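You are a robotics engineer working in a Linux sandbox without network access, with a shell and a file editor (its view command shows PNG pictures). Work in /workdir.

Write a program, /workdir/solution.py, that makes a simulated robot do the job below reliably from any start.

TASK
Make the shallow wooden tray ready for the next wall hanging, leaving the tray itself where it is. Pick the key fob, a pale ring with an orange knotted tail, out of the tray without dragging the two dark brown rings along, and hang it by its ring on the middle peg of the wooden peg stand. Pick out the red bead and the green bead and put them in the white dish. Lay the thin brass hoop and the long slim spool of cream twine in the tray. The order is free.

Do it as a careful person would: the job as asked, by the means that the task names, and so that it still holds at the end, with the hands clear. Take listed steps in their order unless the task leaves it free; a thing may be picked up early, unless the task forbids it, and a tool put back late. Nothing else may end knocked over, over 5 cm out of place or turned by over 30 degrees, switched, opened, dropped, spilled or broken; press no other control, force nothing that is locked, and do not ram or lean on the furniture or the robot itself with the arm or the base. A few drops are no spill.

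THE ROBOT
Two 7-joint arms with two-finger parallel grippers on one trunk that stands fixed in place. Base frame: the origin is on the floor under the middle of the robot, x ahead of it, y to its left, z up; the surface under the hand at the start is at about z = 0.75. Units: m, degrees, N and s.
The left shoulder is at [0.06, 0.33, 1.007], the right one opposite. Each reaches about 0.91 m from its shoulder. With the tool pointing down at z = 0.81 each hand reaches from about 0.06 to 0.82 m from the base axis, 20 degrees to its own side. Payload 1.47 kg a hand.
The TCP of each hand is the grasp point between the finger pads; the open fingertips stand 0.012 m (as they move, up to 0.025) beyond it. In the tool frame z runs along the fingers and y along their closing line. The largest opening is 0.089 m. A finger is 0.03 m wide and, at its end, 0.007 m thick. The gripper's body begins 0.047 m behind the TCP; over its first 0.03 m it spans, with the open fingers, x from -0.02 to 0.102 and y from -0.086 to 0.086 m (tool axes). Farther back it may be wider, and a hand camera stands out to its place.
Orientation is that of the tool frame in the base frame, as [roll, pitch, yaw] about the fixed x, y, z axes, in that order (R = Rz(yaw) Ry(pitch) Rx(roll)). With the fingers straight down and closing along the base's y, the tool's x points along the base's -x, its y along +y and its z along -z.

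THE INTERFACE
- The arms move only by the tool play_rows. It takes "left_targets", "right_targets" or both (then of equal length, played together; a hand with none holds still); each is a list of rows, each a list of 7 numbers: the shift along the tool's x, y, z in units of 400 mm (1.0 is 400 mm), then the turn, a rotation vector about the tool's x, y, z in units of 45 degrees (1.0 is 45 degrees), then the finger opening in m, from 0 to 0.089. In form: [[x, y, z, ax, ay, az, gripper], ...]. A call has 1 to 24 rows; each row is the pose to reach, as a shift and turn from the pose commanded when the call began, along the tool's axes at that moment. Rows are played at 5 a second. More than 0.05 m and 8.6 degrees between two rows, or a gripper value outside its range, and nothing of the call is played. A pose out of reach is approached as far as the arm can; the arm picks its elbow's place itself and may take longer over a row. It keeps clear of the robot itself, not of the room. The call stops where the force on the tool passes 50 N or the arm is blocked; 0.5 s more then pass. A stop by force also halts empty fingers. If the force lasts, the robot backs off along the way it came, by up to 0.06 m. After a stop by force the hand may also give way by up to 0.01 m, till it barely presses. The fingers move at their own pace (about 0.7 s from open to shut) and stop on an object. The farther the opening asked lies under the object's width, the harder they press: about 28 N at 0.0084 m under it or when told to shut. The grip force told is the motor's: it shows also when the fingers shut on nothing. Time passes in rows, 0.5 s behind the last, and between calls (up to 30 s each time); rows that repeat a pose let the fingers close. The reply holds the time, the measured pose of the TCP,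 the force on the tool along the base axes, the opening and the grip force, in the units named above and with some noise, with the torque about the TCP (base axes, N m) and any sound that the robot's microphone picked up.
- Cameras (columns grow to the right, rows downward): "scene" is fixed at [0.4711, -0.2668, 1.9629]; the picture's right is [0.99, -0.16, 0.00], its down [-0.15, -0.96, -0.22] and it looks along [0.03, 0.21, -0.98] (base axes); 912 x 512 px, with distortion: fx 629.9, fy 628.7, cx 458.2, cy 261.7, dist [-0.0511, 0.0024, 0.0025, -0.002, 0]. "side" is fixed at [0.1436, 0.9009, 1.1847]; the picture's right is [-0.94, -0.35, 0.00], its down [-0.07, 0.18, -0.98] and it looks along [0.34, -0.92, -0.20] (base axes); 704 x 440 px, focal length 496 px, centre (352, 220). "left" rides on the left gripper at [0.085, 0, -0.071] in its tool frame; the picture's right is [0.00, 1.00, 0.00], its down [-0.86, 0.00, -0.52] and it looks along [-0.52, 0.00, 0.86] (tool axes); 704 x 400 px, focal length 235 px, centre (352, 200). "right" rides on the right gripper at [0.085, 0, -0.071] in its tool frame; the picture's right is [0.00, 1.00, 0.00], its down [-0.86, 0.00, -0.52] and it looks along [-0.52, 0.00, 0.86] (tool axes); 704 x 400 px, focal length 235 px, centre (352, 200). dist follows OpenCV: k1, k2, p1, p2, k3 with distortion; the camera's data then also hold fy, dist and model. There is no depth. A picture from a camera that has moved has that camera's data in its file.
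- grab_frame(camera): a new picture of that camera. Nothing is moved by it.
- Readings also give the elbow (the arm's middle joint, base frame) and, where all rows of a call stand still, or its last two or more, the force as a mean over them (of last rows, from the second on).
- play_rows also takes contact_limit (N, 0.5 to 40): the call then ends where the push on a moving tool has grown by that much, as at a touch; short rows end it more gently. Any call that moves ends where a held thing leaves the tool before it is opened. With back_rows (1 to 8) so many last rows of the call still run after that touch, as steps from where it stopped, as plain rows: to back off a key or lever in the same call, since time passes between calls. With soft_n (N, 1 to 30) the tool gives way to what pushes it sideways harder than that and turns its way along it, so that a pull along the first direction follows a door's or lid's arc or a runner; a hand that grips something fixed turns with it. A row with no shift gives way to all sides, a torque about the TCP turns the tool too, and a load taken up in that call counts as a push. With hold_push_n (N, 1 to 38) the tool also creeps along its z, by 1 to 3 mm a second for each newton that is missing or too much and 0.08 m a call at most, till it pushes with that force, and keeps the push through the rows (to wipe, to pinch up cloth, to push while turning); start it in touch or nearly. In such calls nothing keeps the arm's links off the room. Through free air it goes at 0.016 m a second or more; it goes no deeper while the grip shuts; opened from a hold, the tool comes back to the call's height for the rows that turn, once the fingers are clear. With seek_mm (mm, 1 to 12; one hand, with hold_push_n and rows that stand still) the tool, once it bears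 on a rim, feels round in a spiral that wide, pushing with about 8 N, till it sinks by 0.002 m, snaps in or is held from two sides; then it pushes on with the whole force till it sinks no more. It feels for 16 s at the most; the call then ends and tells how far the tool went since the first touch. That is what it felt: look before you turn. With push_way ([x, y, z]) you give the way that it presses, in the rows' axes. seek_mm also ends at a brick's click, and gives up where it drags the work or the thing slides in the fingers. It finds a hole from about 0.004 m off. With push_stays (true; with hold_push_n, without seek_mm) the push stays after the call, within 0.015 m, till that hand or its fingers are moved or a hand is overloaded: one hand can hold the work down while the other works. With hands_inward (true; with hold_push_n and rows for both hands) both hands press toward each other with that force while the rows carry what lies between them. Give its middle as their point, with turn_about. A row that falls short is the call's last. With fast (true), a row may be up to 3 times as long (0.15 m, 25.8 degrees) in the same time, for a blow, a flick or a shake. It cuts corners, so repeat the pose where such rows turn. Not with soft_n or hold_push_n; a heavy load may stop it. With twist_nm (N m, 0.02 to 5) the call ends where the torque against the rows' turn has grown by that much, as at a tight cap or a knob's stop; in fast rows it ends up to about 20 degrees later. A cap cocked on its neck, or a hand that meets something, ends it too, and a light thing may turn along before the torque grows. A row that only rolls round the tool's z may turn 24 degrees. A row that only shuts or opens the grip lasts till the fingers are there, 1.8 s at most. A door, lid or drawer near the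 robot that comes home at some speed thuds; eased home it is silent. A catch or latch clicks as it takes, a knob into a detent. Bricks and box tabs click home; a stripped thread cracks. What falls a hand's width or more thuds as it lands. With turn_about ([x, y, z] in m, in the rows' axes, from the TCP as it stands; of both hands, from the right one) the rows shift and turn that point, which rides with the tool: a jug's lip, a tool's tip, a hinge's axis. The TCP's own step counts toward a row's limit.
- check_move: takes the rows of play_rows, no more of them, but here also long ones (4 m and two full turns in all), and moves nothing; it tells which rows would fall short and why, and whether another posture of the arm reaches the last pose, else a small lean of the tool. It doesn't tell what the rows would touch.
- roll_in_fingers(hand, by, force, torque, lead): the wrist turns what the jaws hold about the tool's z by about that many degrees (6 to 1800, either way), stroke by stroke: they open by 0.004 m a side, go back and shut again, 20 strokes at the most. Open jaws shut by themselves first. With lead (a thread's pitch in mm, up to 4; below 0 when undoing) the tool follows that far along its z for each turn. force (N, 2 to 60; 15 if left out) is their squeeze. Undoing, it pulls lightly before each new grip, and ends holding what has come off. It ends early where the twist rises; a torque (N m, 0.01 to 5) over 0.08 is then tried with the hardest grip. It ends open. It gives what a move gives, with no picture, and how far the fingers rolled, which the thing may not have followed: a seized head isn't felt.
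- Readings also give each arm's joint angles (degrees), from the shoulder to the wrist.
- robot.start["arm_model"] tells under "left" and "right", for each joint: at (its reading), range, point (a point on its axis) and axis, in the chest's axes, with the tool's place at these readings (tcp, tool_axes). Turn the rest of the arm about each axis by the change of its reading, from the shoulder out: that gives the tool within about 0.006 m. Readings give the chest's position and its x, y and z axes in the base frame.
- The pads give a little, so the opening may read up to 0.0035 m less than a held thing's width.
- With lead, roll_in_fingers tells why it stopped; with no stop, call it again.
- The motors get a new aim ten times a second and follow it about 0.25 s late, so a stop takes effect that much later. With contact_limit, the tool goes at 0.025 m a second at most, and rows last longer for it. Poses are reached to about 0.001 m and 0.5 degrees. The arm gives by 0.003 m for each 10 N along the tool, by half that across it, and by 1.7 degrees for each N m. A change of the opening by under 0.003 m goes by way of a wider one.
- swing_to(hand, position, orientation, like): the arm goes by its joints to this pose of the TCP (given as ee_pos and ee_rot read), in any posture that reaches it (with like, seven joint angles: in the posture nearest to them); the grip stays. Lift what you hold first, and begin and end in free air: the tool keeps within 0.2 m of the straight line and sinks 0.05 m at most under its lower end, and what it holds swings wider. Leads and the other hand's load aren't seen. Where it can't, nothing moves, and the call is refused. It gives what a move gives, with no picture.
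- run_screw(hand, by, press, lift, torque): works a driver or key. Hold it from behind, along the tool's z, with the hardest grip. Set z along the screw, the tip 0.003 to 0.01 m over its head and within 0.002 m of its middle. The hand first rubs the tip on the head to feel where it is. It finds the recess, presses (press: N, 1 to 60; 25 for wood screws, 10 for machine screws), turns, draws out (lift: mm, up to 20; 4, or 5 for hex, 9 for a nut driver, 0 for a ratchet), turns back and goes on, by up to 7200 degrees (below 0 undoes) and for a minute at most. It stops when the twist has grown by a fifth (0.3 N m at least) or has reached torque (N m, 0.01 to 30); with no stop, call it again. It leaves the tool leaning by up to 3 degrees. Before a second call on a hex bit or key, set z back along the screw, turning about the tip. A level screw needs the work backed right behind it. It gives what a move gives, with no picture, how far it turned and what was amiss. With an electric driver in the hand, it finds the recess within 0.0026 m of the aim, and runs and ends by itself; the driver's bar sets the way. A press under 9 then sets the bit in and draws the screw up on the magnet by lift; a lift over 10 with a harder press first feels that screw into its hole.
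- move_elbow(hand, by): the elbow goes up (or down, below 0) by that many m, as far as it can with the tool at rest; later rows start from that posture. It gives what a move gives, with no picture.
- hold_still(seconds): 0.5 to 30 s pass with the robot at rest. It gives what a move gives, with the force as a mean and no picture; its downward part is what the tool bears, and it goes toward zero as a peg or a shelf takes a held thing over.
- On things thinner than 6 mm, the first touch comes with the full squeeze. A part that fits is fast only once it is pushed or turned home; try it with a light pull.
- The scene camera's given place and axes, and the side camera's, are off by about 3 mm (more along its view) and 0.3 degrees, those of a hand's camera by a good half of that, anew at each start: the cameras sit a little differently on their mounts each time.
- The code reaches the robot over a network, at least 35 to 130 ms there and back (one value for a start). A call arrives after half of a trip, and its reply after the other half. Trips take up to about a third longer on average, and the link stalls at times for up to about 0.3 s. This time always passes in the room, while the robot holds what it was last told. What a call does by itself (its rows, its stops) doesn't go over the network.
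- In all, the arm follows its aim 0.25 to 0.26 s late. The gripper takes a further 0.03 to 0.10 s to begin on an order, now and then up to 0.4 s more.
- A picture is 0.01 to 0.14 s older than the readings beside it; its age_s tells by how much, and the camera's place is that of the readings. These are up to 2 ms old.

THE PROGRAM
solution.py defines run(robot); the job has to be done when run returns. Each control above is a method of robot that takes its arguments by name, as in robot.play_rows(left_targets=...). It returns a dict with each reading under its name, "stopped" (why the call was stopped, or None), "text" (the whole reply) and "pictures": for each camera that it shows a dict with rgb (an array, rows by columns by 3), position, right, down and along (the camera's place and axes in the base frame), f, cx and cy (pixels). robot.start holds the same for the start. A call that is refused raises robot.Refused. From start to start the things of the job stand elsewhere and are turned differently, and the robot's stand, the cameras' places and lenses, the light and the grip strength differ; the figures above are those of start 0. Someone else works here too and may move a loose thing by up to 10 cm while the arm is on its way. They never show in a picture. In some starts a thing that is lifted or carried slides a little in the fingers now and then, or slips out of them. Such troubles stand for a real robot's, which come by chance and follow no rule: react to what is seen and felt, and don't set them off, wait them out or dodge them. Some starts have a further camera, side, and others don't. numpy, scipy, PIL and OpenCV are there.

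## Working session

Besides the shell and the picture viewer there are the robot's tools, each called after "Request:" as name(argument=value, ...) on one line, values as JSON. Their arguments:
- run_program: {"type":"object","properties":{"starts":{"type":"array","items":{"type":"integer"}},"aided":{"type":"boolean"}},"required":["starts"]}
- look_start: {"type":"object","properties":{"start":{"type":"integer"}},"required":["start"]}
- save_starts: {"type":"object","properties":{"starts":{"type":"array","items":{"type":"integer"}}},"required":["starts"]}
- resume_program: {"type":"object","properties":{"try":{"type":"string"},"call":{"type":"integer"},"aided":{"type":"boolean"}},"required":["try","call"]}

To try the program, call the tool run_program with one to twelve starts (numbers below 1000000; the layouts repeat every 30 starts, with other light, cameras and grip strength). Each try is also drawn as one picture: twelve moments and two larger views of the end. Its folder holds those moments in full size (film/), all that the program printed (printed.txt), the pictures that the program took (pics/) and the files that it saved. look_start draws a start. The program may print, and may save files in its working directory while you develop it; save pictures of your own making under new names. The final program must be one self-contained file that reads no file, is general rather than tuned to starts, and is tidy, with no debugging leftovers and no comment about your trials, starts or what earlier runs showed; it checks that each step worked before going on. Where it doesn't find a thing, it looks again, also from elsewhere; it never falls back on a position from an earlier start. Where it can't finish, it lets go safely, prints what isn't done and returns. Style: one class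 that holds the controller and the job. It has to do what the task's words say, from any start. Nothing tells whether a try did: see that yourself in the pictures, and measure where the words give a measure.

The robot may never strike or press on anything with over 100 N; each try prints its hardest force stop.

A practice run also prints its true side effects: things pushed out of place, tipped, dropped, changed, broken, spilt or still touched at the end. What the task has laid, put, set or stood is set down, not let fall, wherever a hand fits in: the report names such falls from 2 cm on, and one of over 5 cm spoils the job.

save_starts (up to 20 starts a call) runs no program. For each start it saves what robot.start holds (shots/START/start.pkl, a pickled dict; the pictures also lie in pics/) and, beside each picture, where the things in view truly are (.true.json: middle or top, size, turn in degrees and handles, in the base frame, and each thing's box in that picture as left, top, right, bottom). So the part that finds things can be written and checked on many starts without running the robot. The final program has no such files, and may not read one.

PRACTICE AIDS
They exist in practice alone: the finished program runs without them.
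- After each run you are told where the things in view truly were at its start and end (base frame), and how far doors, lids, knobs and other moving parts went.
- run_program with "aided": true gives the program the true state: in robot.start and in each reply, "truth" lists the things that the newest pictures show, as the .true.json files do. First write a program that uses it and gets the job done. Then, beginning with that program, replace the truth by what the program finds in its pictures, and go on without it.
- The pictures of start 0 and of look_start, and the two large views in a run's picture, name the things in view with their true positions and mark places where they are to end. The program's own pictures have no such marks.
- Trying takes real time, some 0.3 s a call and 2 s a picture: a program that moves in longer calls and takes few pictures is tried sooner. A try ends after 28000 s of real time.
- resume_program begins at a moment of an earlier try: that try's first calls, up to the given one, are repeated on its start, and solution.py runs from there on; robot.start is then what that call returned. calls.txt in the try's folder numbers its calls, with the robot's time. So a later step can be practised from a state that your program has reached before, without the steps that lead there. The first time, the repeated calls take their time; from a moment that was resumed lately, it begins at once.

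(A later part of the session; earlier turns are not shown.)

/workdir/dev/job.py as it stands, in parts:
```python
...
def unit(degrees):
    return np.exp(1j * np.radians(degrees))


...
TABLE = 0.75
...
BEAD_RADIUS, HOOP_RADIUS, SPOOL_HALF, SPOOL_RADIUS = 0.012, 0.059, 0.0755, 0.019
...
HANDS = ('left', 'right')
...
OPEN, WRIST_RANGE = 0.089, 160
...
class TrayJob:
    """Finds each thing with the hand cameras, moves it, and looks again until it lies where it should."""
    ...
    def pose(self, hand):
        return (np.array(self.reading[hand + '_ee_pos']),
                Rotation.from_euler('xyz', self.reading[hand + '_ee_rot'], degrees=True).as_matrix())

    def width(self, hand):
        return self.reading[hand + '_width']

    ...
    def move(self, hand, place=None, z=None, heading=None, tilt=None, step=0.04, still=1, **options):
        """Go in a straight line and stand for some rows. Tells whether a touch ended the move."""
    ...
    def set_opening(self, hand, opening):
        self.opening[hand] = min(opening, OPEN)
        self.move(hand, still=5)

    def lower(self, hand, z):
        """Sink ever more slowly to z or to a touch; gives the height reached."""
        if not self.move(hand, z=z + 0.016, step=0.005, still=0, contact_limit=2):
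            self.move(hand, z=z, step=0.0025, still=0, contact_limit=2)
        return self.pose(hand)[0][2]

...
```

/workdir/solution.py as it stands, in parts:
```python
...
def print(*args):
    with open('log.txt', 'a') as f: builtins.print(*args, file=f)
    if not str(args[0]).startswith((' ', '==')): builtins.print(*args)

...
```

Request:
run_program(starts=[26,56,7006,32,49,41], aided=true)

```text
start 26: the program ran to its end; ended at 262 s after 126 calls; force stops 0; side effects: none; picture: runs/035_start26/film.png
truly, at the start (base frame, m): knotted key fob middle [0.248, -0.079, 0.761], turned 8.0 degrees; middle peg top [0.675, -0.18, 1.138], turned -90.0 degrees; wooden bead middle [0.318, -0.039, 0.767], turned -82.0 degrees; bead dish middle [0.51, -0.08, 0.767], turned 90.0 degrees; wooden bead middle [0.327, -0.103, 0.767], turned -82.0 degrees; brass hoop middle [0.319, -0.308, 0.752], turned 173.0 degrees; ring tray top [0.277, -0.035, 0.755], turned -82.0 degrees; twine spool middle [0.664, 0.27, 0.77], turned -124.0 degrees; ring tray middle [0.277, -0.035, 0.763], turned -82.0 degrees; small wooden ring middle [0.226, 0.039, 0.761], turned -82.0 degrees; large wooden ring middle [0.301, 0.044, 0.761], turned -82.0 degrees
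truly, at the end (base frame, m): knotted key fob middle [0.686, -0.178, 1.078], turned -90.0 degrees; middle peg top [0.675, -0.18, 1.138], turned -90.0 degrees; wooden bead middle [0.542, -0.069, 0.766], turned -66.0 degrees; bead dish middle [0.51, -0.08, 0.767], turned 90.0 degrees; wooden bead middle [0.491, -0.105, 0.766], turned -67.0 degrees; brass hoop middle [0.277, -0.082, 0.758], turned 174.0 degrees; ring tray top [0.278, -0.034, 0.755], turned -81.0 degrees; twine spool middle [0.269, -0.075, 0.778], turned -137.0 degrees; ring tray middle [0.278, -0.034, 0.763], turned -81.0 degrees; small wooden ring middle [0.227, 0.039, 0.761], turned -81.0 degrees; large wooden ring middle [0.302, 0.045, 0.761], turned -81.0 degrees; half-knotted macrame middle [0.382, 0.533, 0.762], turned 90.0 degrees; working cord middle [0.353, 0.388, 0.752]; working cord middle [0.362, 0.379, 0.752]; working cord middle [0.37, 0.371, 0.752]; working cord middle [0.386, 0.364, 0.752]
truly, parts that move: phone side button slides from 0 (shut) to 1 (open) mm: -0 at the start, -0 to -0 on the way, -0 at the end
All is in its place.

start 56: the program ran to its end; ended at 265 s after 133 calls; force stops 0; side effects: none; picture: runs/035_start56/film.png
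truly, at the start (base frame, m): knotted key fob middle [0.248, -0.079, 0.761], turned 8.0 degrees; middle peg top [0.675, -0.18, 1.138], turned -90.0 degrees; wooden bead middle [0.318, -0.039, 0.767], turned -82.0 degrees; bead dish middle [0.51, -0.08, 0.767], turned 90.0 degrees; wooden bead middle [0.327, -0.104, 0.767], turned -82.0 degrees; brass hoop middle [0.319, -0.308, 0.752], turned 173.0 degrees; ring tray top [0.277, -0.035, 0.755], turned -82.0 degrees; twine spool middle [0.664, 0.27, 0.77], turned -124.0 degrees; ring tray middle [0.277, -0.035, 0.763], turned -82.0 degrees; small wooden ring middle [0.226, 0.039, 0.761], turned -82.0 degrees; large wooden ring middle [0.301, 0.044, 0.761], turned -82.0 degrees
truly, at the end (base frame, m): knotted key fob middle [0.684, -0.179, 1.079], turned -90.0 degrees; middle peg top [0.675, -0.18, 1.138], turned -90.0 degrees; wooden bead middle [0.493, -0.104, 0.766], turned -63.0 degrees; bead dish middle [0.51, -0.08, 0.767], turned 90.0 degrees; wooden bead middle [0.541, -0.068, 0.766], turned -77.0 degrees; brass hoop middle [0.277, -0.084, 0.758], turned 175.0 degrees; ring tray top [0.277, -0.035, 0.755], turned -82.0 degrees; twine spool middle [0.269, -0.078, 0.778], turned -138.0 degrees; ring tray middle [0.277, -0.035, 0.763], turned -82.0 degrees; small wooden ring middle [0.226, 0.039, 0.761], turned -82.0 degrees; large wooden ring middle [0.301, 0.044, 0.761], turned -82.0 degrees; half-knotted macrame middle [0.382, 0.533, 0.762], turned 90.0 degrees; working cord middle [0.353, 0.388, 0.752]; working cord middle [0.362, 0.379, 0.752]; working cord middle [0.37, 0.371, 0.752]; working cord middle [0.386, 0.364, 0.752]
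truly, parts that move: phone side button slides from 0 (shut) to 1 (open) mm: -0 at the start, -0 to -0 on the way, -0 at the end
All is in its place.

start 7006: the program ran to its end; ended at 258 s after 125 calls; force stops 0; side effects: none; picture: runs/035_start7006/film.png
truly, at the start (base frame, m): knotted key fob middle [0.323, 0.055, 0.761], turned 178.0 degrees; middle peg top [0.675, -0.18, 1.138], turned -90.0 degrees; wooden bead middle [0.247, 0.028, 0.767], turned 88.0 degrees; bead dish middle [0.51, -0.08, 0.767], turned 90.0 degrees; wooden bead middle [0.25, 0.093, 0.767], turned 88.0 degrees; brass hoop middle [0.251, -0.314, 0.752], turned -2.0 degrees; ring tray top [0.287, 0.016, 0.755], turned 88.0 degrees; twine spool middle [0.664, 0.27, 0.77], turned -124.0 degrees; ring tray middle [0.287, 0.016, 0.763], turned 88.0 degrees; small wooden ring middle [0.324, -0.065, 0.761], turned 88.0 degrees; large wooden ring middle [0.249, -0.058, 0.761], turned 88.0 degrees
truly, at the end (base frame, m): knotted key fob middle [0.684, -0.18, 1.079], turned -90.0 degrees; middle peg top [0.675, -0.18, 1.138], turned -90.0 degrees; wooden bead middle [0.49, -0.103, 0.766], turned 105.0 degrees; bead dish middle [0.51, -0.08, 0.767], turned 90.0 degrees; wooden bead middle [0.549, -0.064, 0.766], turned -24.0 degrees; brass hoop middle [0.288, 0.064, 0.758], turned -5.0 degrees; ring tray top [0.289, 0.016, 0.755], turned 88.0 degrees; twine spool middle [0.297, 0.045, 0.778], turned 155.0 degrees; ring tray middle [0.289, 0.016, 0.763], turned 88.0 degrees; small wooden ring middle [0.325, -0.065, 0.761], turned 88.0 degrees; large wooden ring middle [0.251, -0.057, 0.761], turned 88.0 degrees; half-knotted macrame middle [0.382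, 0.533, 0.762], turned 90.0 degrees; working cord middle [0.353, 0.388, 0.752]; working cord middle [0.362, 0.379, 0.752]; working cord middle [0.37, 0.371, 0.752]; working cord middle [0.386, 0.364, 0.752]
truly, parts that move: phone side button slides from 0 (shut) to 1 (open) mm: -0 at the start, -0 to -0 on the way, -0 at the end
hoop: the fingers do not hold it.
All is in its place.

start 32: the program ran to its end; ended at 324 s after 175 calls; force stops 0; side effects: none; picture: runs/035_start32/film.png
truly, at the start (base frame, m): knotted key fob middle [0.323, 0.063, 0.761], turned 0.0 degrees; middle peg top [0.725, -0.13, 1.138], turned -90.0 degrees; wooden bead middle [0.398, 0.093, 0.767], turned -90.0 degrees; bead dish middle [0.56, -0.03, 0.767], turned 90.0 degrees; wooden bead middle [0.398, 0.028, 0.767], turned -90.0 degrees; brass hoop middle [0.329, -0.338, 0.752], turned -113.0 degrees; ring tray top [0.358, 0.103, 0.755], turned -90.0 degrees; twine spool middle [0.714, 0.32, 0.77], turned -124.0 degrees; ring tray middle [0.358, 0.103, 0.763], turned -90.0 degrees; small wooden ring middle [0.318, 0.183, 0.761], turned -90.0 degrees; large wooden ring middle [0.393, 0.178, 0.761], turned -90.0 degrees
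truly, at the end (base frame, m): knotted key fob middle [0.734, -0.13, 1.079], turned -90.0 degrees; middle peg top [0.725, -0.13, 1.138], turned -90.0 degrees; wooden bead middle [0.543, -0.053, 0.766], turned -71.0 degrees; bead dish middle [0.56, -0.03, 0.767], turned 90.0 degrees; wooden bead middle [0.596, -0.017, 0.766], turned -60.0 degrees; brass hoop middle [0.361, 0.054, 0.758], turned -118.0 degrees; ring tray top [0.358, 0.103, 0.755], turned -90.0 degrees; twine spool middle [0.344, 0.067, 0.777], turned -139.0 degrees; ring tray middle [0.358, 0.103, 0.763], turned -90.0 degrees; small wooden ring middle [0.318, 0.183, 0.761], turned -90.0 degrees; large wooden ring middle [0.393, 0.178, 0.761], turned -90.0 degrees; working cord middle [0.403, 0.438, 0.752]; working cord middle [0.412, 0.429, 0.752]; working cord middle [0.42, 0.421, 0.752]; working cord middle [0.427, 0.413, 0.752]; working cord middle [0.436, 0.414, 0.752]
truly, parts that move: phone side button slides from 0 (shut) to 1 (open) mm: -0 at the start, -0 to -0 on the way, -0 at the end
hoop: it slipped out on the way.
hoop: it slipped out on the way.
All is in its place.

start 49: the program ran to its end; ended at 326 s after 176 calls; force stops 1, the hardest at 50 N; side effects: none; picture: runs/035_start49/film.png
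truly, at the start (base frame, m): knotted key fob middle [0.355, 0.06, 0.761], turned 180.0 degrees; middle peg top [0.675, -0.18, 1.138], turned -90.0 degrees; wooden bead middle [0.28, 0.03, 0.767], turned 90.0 degrees; bead dish middle [0.51, -0.08, 0.767], turned 90.0 degrees; wooden bead middle [0.28, 0.095, 0.767], turned 90.0 degrees; brass hoop middle [0.331, -0.32, 0.752], turned -71.0 degrees; ring tray top [0.32, 0.02, 0.755], turned 90.0 degrees; twine spool middle [0.664, 0.27, 0.77], turned -124.0 degrees; ring tray middle [0.32, 0.02, 0.763], turned 90.0 degrees; small wooden ring middle [0.36, -0.06, 0.761], turned 90.0 degrees; large wooden ring middle [0.285, -0.055, 0.761], turned 90.0 degrees
truly, at the end (base frame, m): knotted key fob middle [0.682, -0.18, 1.079], turned -90.0 degrees; middle peg top [0.675, -0.18, 1.138], turned -90.0 degrees; wooden bead middle [0.491, -0.105, 0.766], turned 107.0 degrees; bead dish middle [0.51, -0.08, 0.767], turned 90.0 degrees; wooden bead middle [0.543, -0.069, 0.766], turned 118.0 degrees; brass hoop middle [0.33, 0.065, 0.758], turned -68.0 degrees; ring tray top [0.32, 0.02, 0.755], turned 90.0 degrees; twine spool middle [0.322, 0.063, 0.779], turned -130.0 degrees; ring tray middle [0.32, 0.02, 0.763], turned 90.0 degrees; small wooden ring middle [0.36, -0.06, 0.761], turned 90.0 degrees; large wooden ring middle [0.285, -0.055, 0.761], turned 90.0 degrees; half-knotted macrame middle [0.382, 0.533, 0.762], turned 90.0 degrees; working cord middle [0.353, 0.388, 0.752]; working cord middle [0.362, 0.379, 0.752]; working cord middle [0.37, 0.371, 0.752]; working cord middle [0.386, 0.364, 0.752]
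truly, parts that move: phone side button slides from 0 (shut) to 1 (open) mm: -0 at the start, -0 to -0 on the way, -0 at the end
hoop: the fingers do not hold it.
hoop: stopped in row 1 (right hand): the force on the tool passed its limit at 50 N (the readings are from after the stop); the commanded pose is now the measured one.
All is in its place.

start 41: the program ran to its end; ended at 284 s after 148 calls; force stops 0; side effects: none; picture: runs/035_start41/film.png
truly, at the start (base frame, m): knotted key fob middle [0.405, 0.01, 0.761], turned 180.0 degrees; middle peg top [0.725, -0.23, 1.138], turned -90.0 degrees; wooden bead middle [0.33, -0.02, 0.767], turned 90.0 degrees; bead dish middle [0.56, -0.13, 0.767], turned 90.0 degrees; wooden bead middle [0.33, 0.045, 0.767], turned 90.0 degrees; brass hoop middle [0.335, -0.252, 0.752], turned 148.0 degrees; ring tray top [0.37, -0.03, 0.755], turned 90.0 degrees; twine spool middle [0.714, 0.22, 0.77], turned -124.0 degrees; ring tray middle [0.37, -0.03, 0.763], turned 90.0 degrees; small wooden ring middle [0.41, -0.11, 0.761], turned 90.0 degrees; large wooden ring middle [0.335, -0.105, 0.761], turned 90.0 degrees
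truly, at the end (base frame, m): knotted key fob middle [0.735, -0.23, 1.079], turned -90.0 degrees; middle peg top [0.725, -0.23, 1.138], turned -90.0 degrees; wooden bead middle [0.544, -0.153, 0.766], turned 111.0 degrees; bead dish middle [0.56, -0.13, 0.767], turned 90.0 degrees; wooden bead middle [0.593, -0.118, 0.766], turned 95.0 degrees; brass hoop middle [0.379, 0.015, 0.758], turned 157.0 degrees; ring tray top [0.37, -0.03, 0.755], turned 90.0 degrees; twine spool middle [0.377, 0.002, 0.779], turned -161.0 degrees; ring tray middle [0.37, -0.03, 0.763], turned 90.0 degrees; small wooden ring middle [0.41, -0.11, 0.761], turned 90.0 degrees; large wooden ring middle [0.335, -0.105, 0.761], turned 90.0 degrees; half-knotted macrame middle [0.432, 0.483, 0.762], turned 90.0 degrees; working cord middle [0.403, 0.338, 0.752]; working cord middle [0.412, 0.329, 0.752]; working cord middle [0.42, 0.321, 0.752]; working cord middle [0.3, 0.434, 0.738]
truly, parts that move: phone side button slides from 0 (shut) to 1 (open) mm: -0 at the start, -0 to -0 on the way, -0 at the end
hoop: the fingers do not hold it.
All is in its place.
```

```bash
cd /workdir; for s in 49; do echo "#### $s"; awk '/== hoop/{f=1} /== spool/{if(f)exit} f{print}' runs/035_start$s/log.txt | grep -v 'find \|pic ' | cut -c1-215 | sed 's/stopped in row/STOP/; s/(right hand): the force on the tool//' | head -64; done; for s in 7006 41 32; do echo "#### $s"; grep -B3 '^hoop:' runs/035_start$s/log.txt | cut -c1-200; done
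```

```text
#### 49
== hoop
  t=154.4 swing [0.38, -0.44, 1.1, -0.174, 15.2] j=[8, -43, -21, 133, -12, 73, -7] 
  t=156.8 r n=9 [0.308, -0.32, 0.865, 2.438, 1.974] e=[-2.7, -0.1, 0.8] w=0.0886 F=[-0.3, -0.1, -0.7] j=[11, -42, -11, 170, -9, 50, 6]   
  t=158.4 r n=4 [0.328, -0.38, 0.828, -1.28, -0.15] e=[-2.2, -0.4, 0.5] w=0.0194 F=[-0.7, -0.4, -0.5] j=[5, -26, -18, 166, -13, 40, 0]   
  t=159.6 r n=2 [0.328, -0.38, 0.828, -1.28, -0.15] e=[-0.1, -0.2, 0.2] w=0.0194 F=[0.6, -0.4, -0.6] j=[6, -26, -18, 166, -13, 40, 0]   
  t=162.2 r n=10 [0.329, -0.38, 0.783, -1.29, -0.025] e=[1.5, -0.7, -0.9] w=0.0194 F=[-0.5, 0.4, 1.0] j=[7, -15, -20, 168, -12, 26, -1] {'contact_limit': 2}  
  t=163.7 r n=7 [0.33, -0.381, 0.775, -1.3, 0.1] e=[0.5, -0.3, 8.2] w=0.0194 F=[-0.4, 0.0, 1.0] j=[7, -13, -21, 168, -11, 24, -2] {'contact_limit': 2} STOP 5  changed by 
  t=164.8 r n=3 [0.33, -0.38, 0.774, -1.3, 0.1] e=[0.5, 0.7, 1.6] w=0.0194 F=[-1.9, -0.8, 5.8] j=[7, -13, -21, 168, -11, 24, -2]   
  t=166.8 r n=5 [0.33, -0.38, 0.775, -1.25, 0.05] e=[0.8, 0.5, 0.5] w=0.0062 F=[-1.7, 0.4, 5.4] j=[7, -12, -21, 168, -11, 24, -2]   
  t=169.3 r n=5 [0.331, -0.38, 0.776, -1.225, -0.025] e=[2.2, 0.2, 2.5] w=0.0206 F=[-0.1, -0.2, 6.0] j=[7, -13, -20, 168, -11, 25, -1]   
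  t=170.2 r n=2 [0.331, -0.38, 0.782, -1.213, -0.112] e=[-1.2, -1.1, -2.4] w=0.0202 F=[1.2, -0.5, -0.1] j=[7, -14, -21, 168, -11, 26, -2]   
  t=171.4 r n=3 [0.339, -0.379, 0.781, 8.67, 0.05] e=[0.2, 0.3, -0.8] w=0.0202 F=[-0.3, -0.2, -0.8] j=[9, -13, -22, 166, -11, 26, -11]   
  t=172.2 r n=1 [0.339, -0.379, 0.783, 8.585, 0.075] e=[-0.2, -0.0, -0.3] w=0.0202 F=[-0.6, 0.6, 0.4] j=[9, -13, -22, 167, -11, 26, -11] {'contact_limit': 2}  
  t=173.6 r n=7 [0.339, -0.379, 0.778, 8.499, 0.1] e=[0.1, 0.4, 11.3] w=0.0202 F=[-0.5, -0.3, 0.4] j=[9, -12, -22, 167, -11, 25, -10] {'contact_limit': 2} STOP 4  changed
  t=174.8 r n=3 [0.338, -0.378, 0.777, 8.5, 0.1] e=[-1.0, 0.6, 0.0] w=0.0202 F=[0.7, -0.2, -0.8] j=[10, -12, -22, 167, -10, 24, -12]   
  t=176.3 r n=5 [0.338, -0.378, 0.777, 8.5, 0.1] e=[0.1, 0.1, 1.3] w=0.0 F=[0.0, -1.1, 2.2] j=[10, -12, -22, 167, -10, 25, -11]   
hoop: the fingers do not hold it.
  t=177.9 r n=5 [0.339, -0.379, 0.778, 8.55, 0.2] e=[0.8, -0.6, 1.0] w=0.0119 F=[-0.6, 0.0, 4.3] j=[9, -12, -22, 167, -10, 24, -12]   
  t=179.7 r n=6 [0.338, -0.379, 0.828, 8.575, 0.15] e=[-0.7, -0.2, -0.1] w=0.0119 F=[0.3, -0.9, 0.0] j=[7, -24, -19, 165, -13, 38, -9]   
  t=181.1 r n=4 [0.31, -0.321, 0.866, 2.321, 1.727] e=[-0.2, -1.3, 2.6] w=0.0888 F=[-0.2, 0.8, -0.3] j=[10, -41, -9, 169, -8, 50, 5]   
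  t=182.7 r n=4 [0.33, -0.389, 0.829, -1.015, -0.05] e=[-0.4, -1.6, 1.2] w=0.0197 F=[0.4, -0.2, -0.1] j=[3, -26, -18, 166, -12, 40, -3]   
  t=183.8 r n=2 [0.33, -0.388, 0.828, -1.015, -0.05] e=[0.3, 0.5, -0.6] w=0.0197 F=[-0.3, 0.1, 0.2] j=[4, -25, -18, 166, -12, 39, -2]   
  t=186.4 r n=10 [0.329, -0.388, 0.782, -1.058, -0.075] e=[-0.9, 1.0, -2.3] w=0.0197 F=[0.2, 0.4, 0.1] j=[5, -14, -20, 168, -11, 26, -4] {'contact_limit': 2}  
  t=187.8 r n=6 [0.329, -0.387, 0.775, -1.1, -0.1] e=[-0.2, 0.6, 8.2] w=0.0197 F=[0.9, -0.3, 1.2] j=[5, -13, -20, 168, -10, 24, -4] {'contact_limit': 2} STOP 4  changed b
  t=189.0 r n=3 [0.329, -0.387, 0.774, -1.1, -0.05] e=[0.1, 0.0, 1.4] w=0.0197 F=[-0.3, 0.8, 2.3] j=[5, -13, -20, 168, -10, 24, -4]   
  t=191.2 r n=5 [0.329, -0.387, 0.775, -0.9, -0.025] e=[0.5, 0.0, 0.5] w=0.0063 F=[-1.1, 0.3, 3.9] j=[5, -12, -20, 168, -11, 24, -4]   
  t=192.9 r n=5 [0.33, -0.387, 0.775, -0.8, -0.012] e=[0.6, -0.4, 0.4] w=0.0201 F=[0.4, -0.8, 3.4] j=[5, -12, -20, 168, -11, 24, -4]   
  t=193.9 r n=2 [0.329, -0.387, 0.782, -0.75, -0.006] e=[-0.5, -0.2, -1.5] w=0.0201 F=[-0.3, -0.3, 0.3] j=[5, -14, -20, 168, -11, 26, -4]   
  t=195.1 r n=3 [0.34, -0.388, 0.782, 9.035, -0.05] e=[0.1, -0.2, -1.0] w=0.0201 F=[-0.1, 0.4, 0.4] j=[7, -12, -21, 166, -10, 26, -13]   
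  t=195.9 r n=1 [0.34, -0.388, 0.783, 9.018, -0.075] e=[-0.3, 0.0, -0.3] w=0.0201 F=[-1.0, -0.3, 0.1] j=[7, -13, -21, 166, -11, 26, -13] {'contact_limit': 2}  
  t=197.5 r n=7 [0.339, -0.388, 0.775, 9.0, -0.1] e=[-0.5, 0.1, 8.4] w=0.0201 F=[-0.3, -0.5, 0.7] j=[8, -11, -22, 166, -10, 24, -14] {'contact_limit': 2} STOP 5  changed 
  t=198.6 r n=3 [0.34, -0.388, 0.775, 9.0, -0.1] e=[0.9, 0.1, 1.3] w=0.0201 F=[-1.2, -0.5, 2.9] j=[8, -10, -22, 166, -10, 24, -14]   
  t=200.4 r n=5 [0.34, -0.388, 0.775, 9.0, -0.05] e=[0.7, 0.1, 0.4] w=0.0059 F=[1.1, 0.7, 2.1] j=[8, -10, -22, 166, -10, 24, -14]   
  t=202.4 r n=5 [0.34, -0.388, 0.775, 9.05, -0.025] e=[0.4, -0.0, 0.4] w=0.0196 F=[0.0, 0.3, 3.4] j=[8, -10, -22, 166, -9, 24, -15]   
  t=203.4 r n=2 [0.34, -0.388, 0.782, 9.025, -0.013] e=[-1.0, -0.0, -1.2] w=0.0199 F=[-0.1, -1.2, -0.4] j=[7, -12, -22, 166, -10, 26, -14]   
  t=204.8 r n=4 [0.319, -0.387, 0.782, -11.065, 0.05] e=[0.1, -0.0, -0.4] w=0.0199 F=[0.1, 0.3, 0.6] j=[2, -16, -17, 170, -11, 26, 6]   
  t=205.5 r n=1 [0.32, -0.388, 0.783, -11.133, 0.125] e=[0.5, -1.0, 0.2] w=0.0199 F=[-0.1, 0.0, 0.4] j=[2, -17, -17, 170, -11, 26, 6] {'contact_limit': 2}  
  t=207.1 r n=7 [0.319, -0.387, 0.775, -11.2, 0.1] e=[-0.8, 0.7, 8.3] w=0.0199 F=[-0.2, 0.0, -0.5] j=[2, -15, -17, 170, -11, 24, 6] {'contact_limit': 2} STOP 5  changed b
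  t=208.3 r n=3 [0.319, -0.387, 0.774, -11.15, 0.05] e=[0.2, 0.2, 1.4] w=0.0199 F=[-3.6, -0.4, 7.3] j=[2, -14, -17, 170, -11, 24, 6]   
  t=209.2 r n=5 [0.319, -0.387, 0.775, -11.1, -0.0] e=[0.5, 0.0, 0.6] w=0.0078 F=[0.0, 0.3, 1.8] j=[2, -14, -17, 170, -11, 24, 6]  STOP 1  passed its limit at 50 N (the r
hoop: STOP 1  passed its limit at 50 N (the readings are from after the stop); the commanded pose is now the measured one.
  t=210.9 r n=5 [0.319, -0.387, 0.775, -11.1, 0.0] e=[-0.1, 0.1, 0.3] w=0.02 F=[0.0, -0.4, -0.9] j=[2, -14, -17, 170, -11, 24, 6]   
  t=212.7 r n=6 [0.319, -0.388, 0.828, -11.1, 0.0] e=[-0.2, -1.0, -0.1] w=0.02 F=[0.1, 0.0, 1.0] j=[0, -28, -15, 168, -11, 40, 7]   
  t=214.1 r n=4 [0.31, -0.33, 0.866, 0.112, 1.883] e=[0.2, -0.2, 2.7] w=0.0887 F=[0.4, -0.3, -1.2] j=[8, -41, -10, 169, -8, 50, 6]   
  t=215.8 r n=4 [0.328, -0.39, 0.828, -1.41, -0.05] e=[-0.0, 1.7, -0.2] w=0.0195 F=[-0.4, 0.5, -0.4] j=[3, -26, -18, 166, -12, 39, -3]   
  t=217.0 r n=2 [0.328, -0.39, 0.828, -1.66, -0.05] e=[0.4, 1.4, -0.1] w=0.0195 F=[-0.1, 0.2, 0.6] j=[3, -26, -18, 166, -12, 39, -2]   
  t=219.3 r n=9 [0.327, -0.391, 0.782, -1.73, -0.125] e=[-0.8, -0.9, -1.4] w=0.0195 F=[0.2, 0.7, 0.7] j=[4, -14, -20, 168, -11, 26, -4] {'contact_limit': 2}  
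  t=220.8 r n=7 [0.328, -0.391, 0.776, -1.799, -0.1] e=[0.2, -0.2, 8.5] w=0.0195 F=[0.3, 0.4, 0.4] j=[4, -13, -19, 168, -11, 24, -3] {'contact_limit': 2} STOP 5  changed 
  t=222.0 r n=3 [0.328, -0.391, 0.775, -1.8, -0.1] e=[0.2, -0.1, 1.4] w=0.0195 F=[-1.5, 0.2, 3.4] j=[4, -13, -20, 168, -10, 24, -4]   
  t=223.8 r n=5 [0.328, -0.391, 0.775, -1.8, -0.1] e=[0.4, -0.1, 0.4] w=0.0071 F=[0.4, 0.0, 2.1] j=[4, -12, -20, 168, -10, 24, -4]   
  t=225.6 r n=5 [0.328, -0.391, 0.775, -1.75, -0.05] e=[-0.2, 0.4, 0.4] w=0.0202 F=[-0.1, 1.7, 5.3] j=[4, -13, -20, 168, -10, 24, -4]   
  t=226.6 r n=2 [0.328, -0.392, 0.783, -1.775, -0.075] e=[-0.2, -1.4, -0.8] w=0.0202 F=[-0.7, -0.8, -0.3] j=[4, -15, -20, 168, -11, 26, -4]   
  t=227.7 r n=3 [0.338, -0.39, 0.782, 8.64, -0.05] e=[0.1, 0.1, -0.3] w=0.0202 F=[-0.8, -1.5, 0.2] j=[6, -13, -21, 166, -10, 26, -14]   
  t=228.5 r n=1 [0.338, -0.39, 0.783, 8.72, -0.075] e=[0.1, 0.2, -0.7] w=0.0202 F=[0.4, 0.4, 0.4] j=[6, -13, -21, 166, -10, 26, -14] {'contact_limit': 2}  
  t=230.2 r n=7 [0.338, -0.39, 0.775, 8.8, -0.1] e=[0.2, 0.2, 8.3] w=0.0202 F=[-0.2, -0.5, 0.5] j=[7, -11, -22, 166, -10, 24, -14] {'contact_limit': 2} STOP 6  changed by
  t=231.4 r n=3 [0.338, -0.39, 0.774, 8.8, -0.1] e=[0.0, 0.0, 1.4] w=0.0202 F=[-0.5, -0.4, 2.5] j=[7, -11, -22, 166, -10, 24, -14]   
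  t=233.4 r n=5 [0.338, -0.39, 0.775, 8.75, 0.0] e=[0.4, -0.1, 0.4] w=0.0057 F=[0.8, -0.3, 2.2] j=[7, -11, -22, 166, -10, 24, -14]   
  t=235.2 r n=5 [0.338, -0.39, 0.775, 8.725, 0.0] e=[-0.5, -0.4, 0.5] w=0.0195 F=[-0.5, 0.2, 4.7] j=[7, -11, -22, 166, -10, 24, -14]   
  t=236.1 r n=2 [0.338, -0.39, 0.782, 8.713, 0.0] e=[-0.5, 0.2, -1.4] w=0.0199 F=[-0.2, -0.3, 0.3] j=[6, -13, -21, 166, -10, 26, -14]   
  t=237.5 r n=4 [0.317, -0.39, 0.782, -11.51, 0.1] e=[-0.4, -0.5, 0.1] w=0.0199 F=[-0.1, 0.5, 0.2] j=[1, -17, -17, 170, -11, 26, 6]   
  t=238.3 r n=1 [0.317, -0.39, 0.783, -11.455, 0.15] e=[0.0, -0.4, -0.7] w=0.0199 F=[-0.1, -0.5, -0.3] j=[1, -17, -17, 170, -11, 26, 6] {'contact_limit': 2}  
  t=239.9 r n=7 [0.316, -0.39, 0.775, -11.4, 0.1] e=[-0.7, 0.5, 8.4] w=0.0199 F=[0.2, 0.8, 0.0] j=[1, -15, -17, 170, -11, 24, 6] {'contact_limit': 2} STOP 5  changed by a
  t=241.1 r n=3 [0.317, -0.39, 0.775, -11.4, 0.05] e=[0.1, 0.1, 1.4] w=0.0199 F=[-4.0, -1.0, 7.3] j=[1, -15, -17, 170, -11, 24, 6]   
  t=243.1 r n=5 [0.317, -0.39, 0.775, -11.4, 0.025] e=[0.6, 0.1, 0.3] w=0.0079 F=[-0.7, 1.4, 5.7] j=[1, -15, -17, 170, -11, 24, 6]   
#### 7006
    rings ['e=(-1.1,0.8) a=2/88 s=1.00', 'e=(-2.2,1.1) a=2/88 s=1.00']
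  t=187.1 r n=1 [0.34, 0.065, 0.818, 90.097, -0.0] e=[1.3, -0.4, 0.3] w=0.0079 F=[-0.6, 0.2, 0.0] j=[44, 16, 11, 124, -4, 40, -32]   
  t=188.7 r n=7 [0.341, 0.065, 0.804, 90.1, 0.0] e=[0.7, 0.4, 16.1] w=0.0 F=[0.7, -0.1, -0.3] j=[44, 17, 10, 125, -5, 38, -32] {'contact_limit': 2} stopped in row 5 (right hand): the held thing left t
hoop: the fingers do not hold it.
#### 41
  t=162.0 r n=7 [0.349, -0.308, 0.775, 18.0, 0.1] e=[-0.9, 0.2, 8.2] w=0.0195 F=[0.0, 0.2, -0.2] j=[15, -9, -12, 166, -4, 24, -10] {'contact_limit': 2} stopped in row 5 (right hand): the force on the 
  t=163.2 r n=3 [0.349, -0.307, 0.774, 18.0, 0.1] e=[0.2, 0.1, 1.4] w=0.0195 F=[-2.0, 0.6, 5.5] j=[15, -9, -12, 165, -5, 24, -10]   
  t=165.0 r n=5 [0.35, -0.308, 0.776, 18.0, 0.2] e=[1.5, -0.1, 3.4] w=0.0 F=[-1.4, -1.1, 10.8] j=[15, -10, -12, 165, -5, 24, -10]   
hoop: the fingers do not hold it.
#### 32
  t=175.1 r n=5 [0.318, -0.28, 0.775, 10.35, 0.05] e=[0.7, -0.5, 0.6] w=0.0076 F=[-0.9, 0.0, 3.3] j=[-1, -15, 15, 171, 10, 24, -6]   
  t=176.7 r n=4 [0.317, -0.28, 0.818, 10.367, -0.05] e=[-0.4, 0.1, -0.9] w=0.0076 F=[-0.5, 0.7, -0.6] j=[0, -26, 14, 169, 10, 37, -6]   
  t=178.9 r n=14 [0.326, -0.089, 0.818, 10.401, -0.2] e=[-11.0, -200.3, 0.0] w=0.0 F=[0.0, 0.3, -0.7] j=[7, -6, 35, 151, 6, 35, 27]  stopped in row 8 (right hand): the held thing left the tool; the co
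hoop: it slipped out on the way.
--
  t=202.3 r n=5 [0.305, -0.12, 0.775, 31.3, 0.15] e=[0.5, 0.0, 0.5] w=0.008 F=[-0.5, -1.2, 3.0] j=[10, -4, 31, 159, 5, 24, 6]   
  t=203.7 r n=4 [0.304, -0.12, 0.817, 31.279, -0.15] e=[0.1, -0.8, -1.1] w=0.008 F=[0.7, 0.5, -0.9] j=[13, -14, 29, 158, 12, 35, 0]   
  t=205.4 r n=9 [0.31, -0.003, 0.817, 31.399, -0.2] e=[-6.8, -106.3, -0.8] w=0.0 F=[0.8, 1.5, 0.2] j=[14, 5, 38, 140, -4, 36, 24]  stopped in row 5 (right hand): the held thing left the tool; the comm
hoop: it slipped out on the way.
```

```bash
cd /workdir; grep -n "15[4-9]\.[0-9] s" runs/035_start49/calls.txt; cat > dev/probe.py <<'E'


def run(robot):
    self = TrayJob.__new__(TrayJob)
    self.robot, self.reading = robot, robot.start
    self.shoulder = {'left': 0.06 + 0.33j, 'right': 0.06 - 0.33j}
    self.commanded = {hand: self.pose(hand) for hand in HANDS}
    self.opening = dict.fromkeys(HANDS, OPEN); self.held = None; hand = self.hand = 'right'; self.things = {}
    rng = np.random.default_rng(1)
    def hoop():
        return [complex(*t['centre'][:2]) for t in self.reading['truth'] if t['name'] == 'brass hoop'][0]
    res = {}
    self.opening[hand] = 0.02
    depths = (0.0015, 0.0007, 0.0, -0.0005)
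    for i in range(112):
        depth = depths[i % 4]
        heading = rng.uniform(-14, 14)
        side = 1j if i // 56 else -1j
        place = hoop() + complex(*rng.normal(0, 0.0007, 2)) - side * HOOP_RADIUS * unit(heading)
        z = TABLE + 0.025
        tag = ''
        try:
            self.move(hand, z=z + 0.008 if i % 56 else z + 0.04)
            self.move(hand, place, None, heading, 0)
            reached = self.lower(hand, z - 0.008)
            if depth: self.move(hand, z=reached - depth, still=2)
            f0 = self.reading['right_force'][2]
            self.set_opening(hand, 0)
            tag = f"{self.width(hand) * 1000:.1f}"
            res.setdefault(depth, []).append((tag, round((reached - z) * 1000, 1), f0, self.reading['right_force'][2]))
        except RuntimeError as e:
            res.setdefault(depth, []).append(('STOP' + str(e)[60:85], round((reached - z) * 1000, 1), f0, 0))
        try: self.set_opening(hand, 0.02)
        except RuntimeError as e: print('open', e)
    for d in depths:
        print(d, ' '.join(r[0] for r in res[d]))
        print('    reached', ' '.join(str(r[1]) for r in res[d]))
        print('    f0', ' '.join(str(r[2]) for r in res[d]))
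E
cat dev/job.py dev/probe.py > solution.py
```

```text
66:66 154.4 s swing_to
67:67 156.8 s play_rows
68:68 156.8 s grab_frame
69:69 158.4 s play_rows
70:70 158.5 s grab_frame
71:71 159.6 s play_rows
```

Request:
resume_program(try="035_start49", call=70, aided=true)

```text
start 49: the program ran to its end; ended at 1204 s after 757 calls; force stops 0; side effects: none; picture: runs/036_start49/film.png
truly, at the start (base frame, m): knotted key fob middle [0.355, 0.06, 0.761], turned 180.0 degrees; middle peg top [0.675, -0.18, 1.138], turned -90.0 degrees; wooden bead middle [0.28, 0.03, 0.767], turned 90.0 degrees; bead dish middle [0.51, -0.08, 0.767], turned 90.0 degrees; wooden bead middle [0.28, 0.095, 0.767], turned 90.0 degrees; brass hoop middle [0.331, -0.32, 0.752], turned -71.0 degrees; ring tray top [0.32, 0.02, 0.755], turned 90.0 degrees; twine spool middle [0.664, 0.27, 0.77], turned -124.0 degrees; ring tray middle [0.32, 0.02, 0.763], turned 90.0 degrees; small wooden ring middle [0.36, -0.06, 0.761], turned 90.0 degrees; large wooden ring middle [0.285, -0.055, 0.761], turned 90.0 degrees
truly, at the end (base frame, m): knotted key fob middle [0.682, -0.18, 1.079], turned -90.0 degrees; middle peg top [0.675, -0.18, 1.138], turned -90.0 degrees; wooden bead middle [0.491, -0.104, 0.766], turned 107.0 degrees; bead dish middle [0.51, -0.08, 0.767], turned 90.0 degrees; wooden bead middle [0.542, -0.069, 0.766], turned 118.0 degrees; brass hoop middle [0.383, -0.296, 0.752], turned -35.0 degrees; ring tray top [0.32, 0.027, 0.755], turned 91.0 degrees; twine spool middle [0.664, 0.27, 0.77], turned -124.0 degrees; ring tray middle [0.32, 0.027, 0.763], turned 91.0 degrees; small wooden ring middle [0.361, -0.052, 0.761], turned 91.0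 degrees; large wooden ring middle [0.286, -0.048, 0.761], turned 91.0 degrees; wooden bead middle [0.534, -0.112, 0.766], turned 90.0 degrees; wooden bead middle [0.471, -0.067, 0.766], turned 90.0 degrees; wooden bead middle [0.51, -0.08, 0.766], turned 90.0 degrees; wooden bead middle [0.509, -0.039, 0.766], turned 91.0 degrees; half-knotted macrame middle [0.382, 0.533, 0.762], turned 90.0 degrees
0.0015 6.8 8.1 4.0 7.8 6.6 4.6 6.8 6.5 7.6 0.1 7.6 7.9 8.1 5.1 7.9 4.3 8.1 4.0 4.7 7.9 7.7 8.0 7.4 6.0 0.0 7.1 6.6 6.9
    reached 0.4 0.2 0.4 0.4 0.3 0.2 0.5 0.3 0.3 0.3 0.4 0.4 0.5 0.5 0.4 0.2 0.4 0.3 0.3 0.3 0.4 0.4 0.0 0.2 0.3 0.5 0.4 0.3
    f0 4.8 3.6 2.3 3.0 3.1 2.5 3.1 2.0 3.2 2.5 5.7 3.6 3.2 4.9 4.9 2.0 2.2 2.8 2.9 2.7 1.9 2.9 5.8 3.0 2.8 4.5 1.6 2.6
0.0007 0.0 7.9 7.8 7.5 7.0 7.3 8.0 5.0 7.6 4.0 7.4 7.1 6.1 4.0 0.2 7.9 0.0 7.7 7.0 7.6 8.0 7.6 7.8 7.5 7.1 6.0 7.6 8.1
    reached 0.2 0.5 0.4 0.1 0.6 0.3 0.4 0.4 0.3 0.5 0.4 0.3 0.4 0.3 0.5 0.4 0.3 0.2 0.5 0.5 0.1 0.4 0.4 0.4 0.2 0.3 0.2 0.3
    f0 0.6 3.6 1.7 -0.5 2.7 2.5 2.6 2.8 -0.4 3.1 0.1 1.8 2.5 2.5 -0.1 3.2 -0.6 0.4 2.3 3.0 2.3 3.2 0.1 3.9 -0.5 3.5 2.5 3.1
0.0 0.0 7.7 0.1 0.1 0.0 8.0 7.3 0.0 0.0 0.0 0.0 0.1 0.3 6.8 0.0 7.5 0.0 0.2 0.1 0.0 0.0 7.4 8.0 0.0 0.0 7.3 7.8 7.8
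    reached 0.3 0.3 0.2 0.5 0.3 0.2 0.2 0.2 0.2 0.4 0.4 0.1 0.2 0.3 0.2 0.5 0.3 0.2 0.6 0.3 0.3 0.3 0.4 0.4 0.4 0.3 0.4 0.2
    f0 1.8 -1.1 0.6 0.4 1.4 1.2 -0.8 0.4 1.0 0.1 0.0 1.0 0.9 1.1 1.5 0.4 -0.4 0.3 0.5 0.9 0.6 0.5 0.0 -0.5 0.6 1.0 1.7 1.5
-0.0005 0.0 7.4 0.0 7.9 0.0 0.1 0.0 0.0 0.1 8.1 0.0 0.1 0.0 0.0 0.1 0.0 0.0 0.0 8.1 0.0 0.0 7.1 0.0 0.3 0.0 0.0 0.0 0.0
    reached 0.4 0.2 0.4 0.4 0.5 0.3 0.3 0.4 0.0 0.3 0.2 0.2 0.3 0.4 0.3 0.3 0.2 0.4 0.3 0.4 0.3 0.4 0.3 0.4 0.3 0.2 0.3 0.3
    f0 0.1 0.7 -0.1 -0.4 -1.3 0.4 -0.1 -0.2 -0.3 -1.3 -0.3 0.9 0.2 0.2 0.5 0.3 0.7 0.2 -0.3 -0.5 0.3 0.0 0.5 -0.1 -0.7 -0.1 -0.3 -0.3
```

View /workdir/runs/036_start49/film.png

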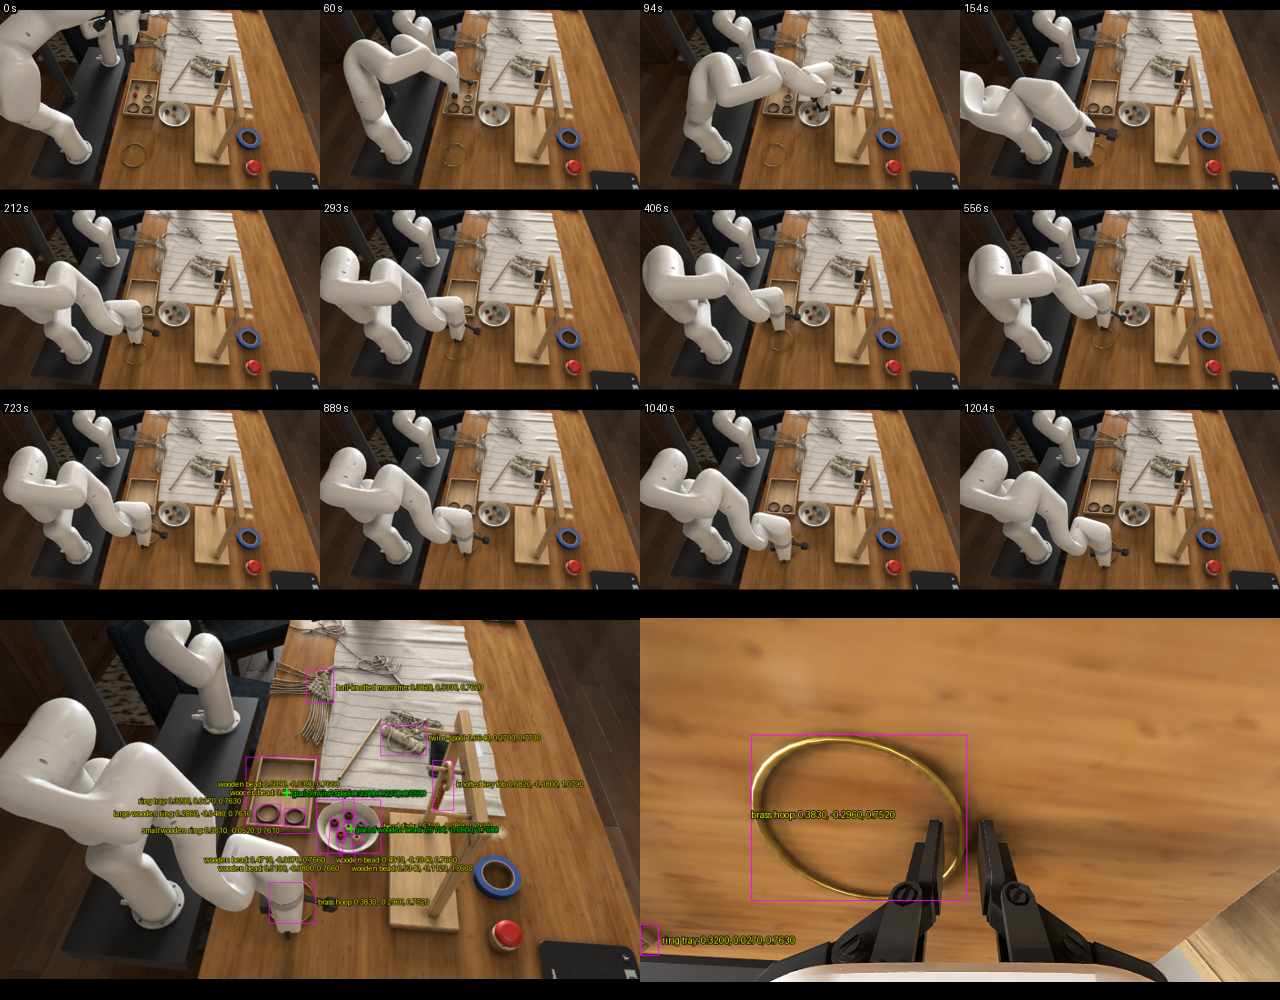

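```bash
cd /workdir; grep -rhoE "passed its limit at [0-9]+ N" runs/*/printed.txt runs/*/log.txt | sort | uniq -c; grep -rlE "passed its limit" runs/*/printed.txt runs/*/log.txt | tr '\n' ' '; echo; python3 - <<'E'
import re,glob,math,collections
# force after the 1.5 mm press, by the elbow's bend
rows=[]
for f in sorted(glob.glob('/workdir/runs/0[23]*_start*/log.txt')):
    L=[l for l in open(f) if ' t=' in l]
    for a,b in zip(L,L[1:]):
        m=re.search(r'n=3 \[([^\]]*)\] e=\[([^\]]*)\] w=0.0(19|20)\d* F=\[([^\]]*)\] j=\[([^\]]*)\]',a)
        if m and float(m[1].split(',')[2])<0.7765:
            w=float(re.search(r'w=([\d.]+)',b)[1])
            rows.append((int(m[5].split(',')[3]),float(m[4].split(',')[2]),w,'limit' in b and 'contact' not in b))
import numpy as np
r=np.array(rows,float)
for lo,hi in((0,140),(140,155),(155,165),(165,182)):
    q=r[(r[:,0]>=lo)&(r[:,0]<hi)]
    print(lo,hi,len(q),'f0 mean %.1f max %.1f'%(q[:,1].mean(),q[:,1].max()),'miss',(q[:,2]<0.003).sum(),'stops',q[:,3].sum())
E
```

```text
     11 passed its limit at 50 N
      2 passed its limit at 61 N
runs/006_start0/printed.txt runs/010_start0/printed.txt runs/021_start16/printed.txt runs/034_start26/printed.txt runs/035_start49/printed.txt runs/034_start26/log.txt runs/035_start49/log.txt 
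0 140 1 f0 mean 2.7 max 2.7 miss 0 stops 0.0
140 155 47 f0 mean 3.6 max 7.1 miss 0 stops 0.0
155 165 45 f0 mean 4.1 max 6.8 miss 2 stops 0.0
165 182 57 f0 mean 4.3 max 7.5 miss 2 stops 1.0
```

```bash
cd /workdir; for d in 006_start0 010_start0 021_start16; do echo "## $d"; grep -B3 -E "passed its limit" runs/$d/printed.txt | cut -c1-250 | head -24; done
```

```text
## 006_start0
    find spool in 20 half 0.02: e=(-270.1,281.2) a=98/-124 s=0.57 0.3s
  t=200.9 l n=2 [0.443, 0.601, 0.828, 98.133, 15.0] e=[-1.8, -0.4, 0.1] w=0.0561 F=[0.6, -0.5, -0.7] j7=88.8   
  t=205.4 l n=19 [0.444, 0.602, 0.787, 98.178, 15.0] e=[0.8, 1.3, 3.7] w=0.0561 F=[1.0, 0.8, 1.3] j7=93.7 {'contact_limit': 2} stopped in row 19 (left hand): the force on the tool changed by as much as was asked; the  
  t=206.3 l n=5 [0.452, 0.603, 0.796, 97.857, 15.106] e=[8.0, 1.1, 8.9] w=0.0503 F=[-1.5, 0.6, -1.6] j7=93.5  stopped in row 2 (left hand): the force on the tool passed its limit at 61 N (the readings 
spool: stopped in row 2 (left hand): the force on the tool passed its limit at 61 N (the readings are from after the stop); the commanded pose is now the measured one.
--
    find spool in 23 half 0.02: e=(-306.1,264.3) a=92/-124 s=0.58 0.3s
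  t=218.6 l n=2 [0.408, 0.585, 0.828, 91.793, 15.0] e=[0.2, 0.4, 0.6] w=0.0562 F=[-0.1, 1.1, 0.2] j7=82.0   
  t=223.3 l n=19 [0.409, 0.584, 0.786, 91.804, 15.1] e=[0.6, -0.4, 3.4] w=0.0562 F=[-0.5, 0.7, -0.3] j7=91.1 {'contact_limit': 2} stopped in row 19 (left hand): the force on the tool changed by as much as was asked; the  
  t=224.2 l n=5 [0.41, 0.585, 0.791, 91.875, 14.5] e=[1.2, 0.8, 4.3] w=0.0325 F=[1.2, 1.0, 3.0] j7=89.1  stopped in row 2 (left hand): the force on the tool passed its limit at 50 N (the readings 
spool: stopped in row 2 (left hand): the force on the tool passed its limit at 50 N (the readings are from after the stop); the commanded pose is now the measured one.
## 010_start0
                             ~~~~~~~~~~~~^^^^^^^^^^^^
  File "solution.py", line 468, in play
    raise RuntimeError(stop)
RuntimeError: stopped in row 1 (right hand): the force on the tool passed its limit at 50 N (the readings are from after the stop); the commanded pose is now the measured one
## 021_start16
  t=92.6 r n=14 [0.437, -0.122, 0.827, 28.972, 29.9] e=[-1.0, -0.8, -2.7] w=0.0213 F=[-1.1, -1.1, -2.4] j=[29, 5, -14, 144, -106, -8, 95]   
  pic 8 right
    find dish in 8 half 0.12: e=(-3.5,-4.5) a=3/90 s=0.63 | e=(-44.1,-10.9) a=3/90 s=0.35 0.0s
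  t=96.0 r n=4 [0.442, -0.119, 0.81, 28.924, 26.306] e=[-48.2, -10.4, -18.0] w=0.0213 F=[0.1, 0.0, 0.8] j=[-30, 10, 48, 147, -80, 2, 66]  stopped in row 3 (right hand): the force on the tool passed its limit at 50 N (the reading 
red bead: stopped in row 3 (right hand): the force on the tool passed its limit at 50 N (the readings are from after the stop); the commanded pose is now the measured one.
```

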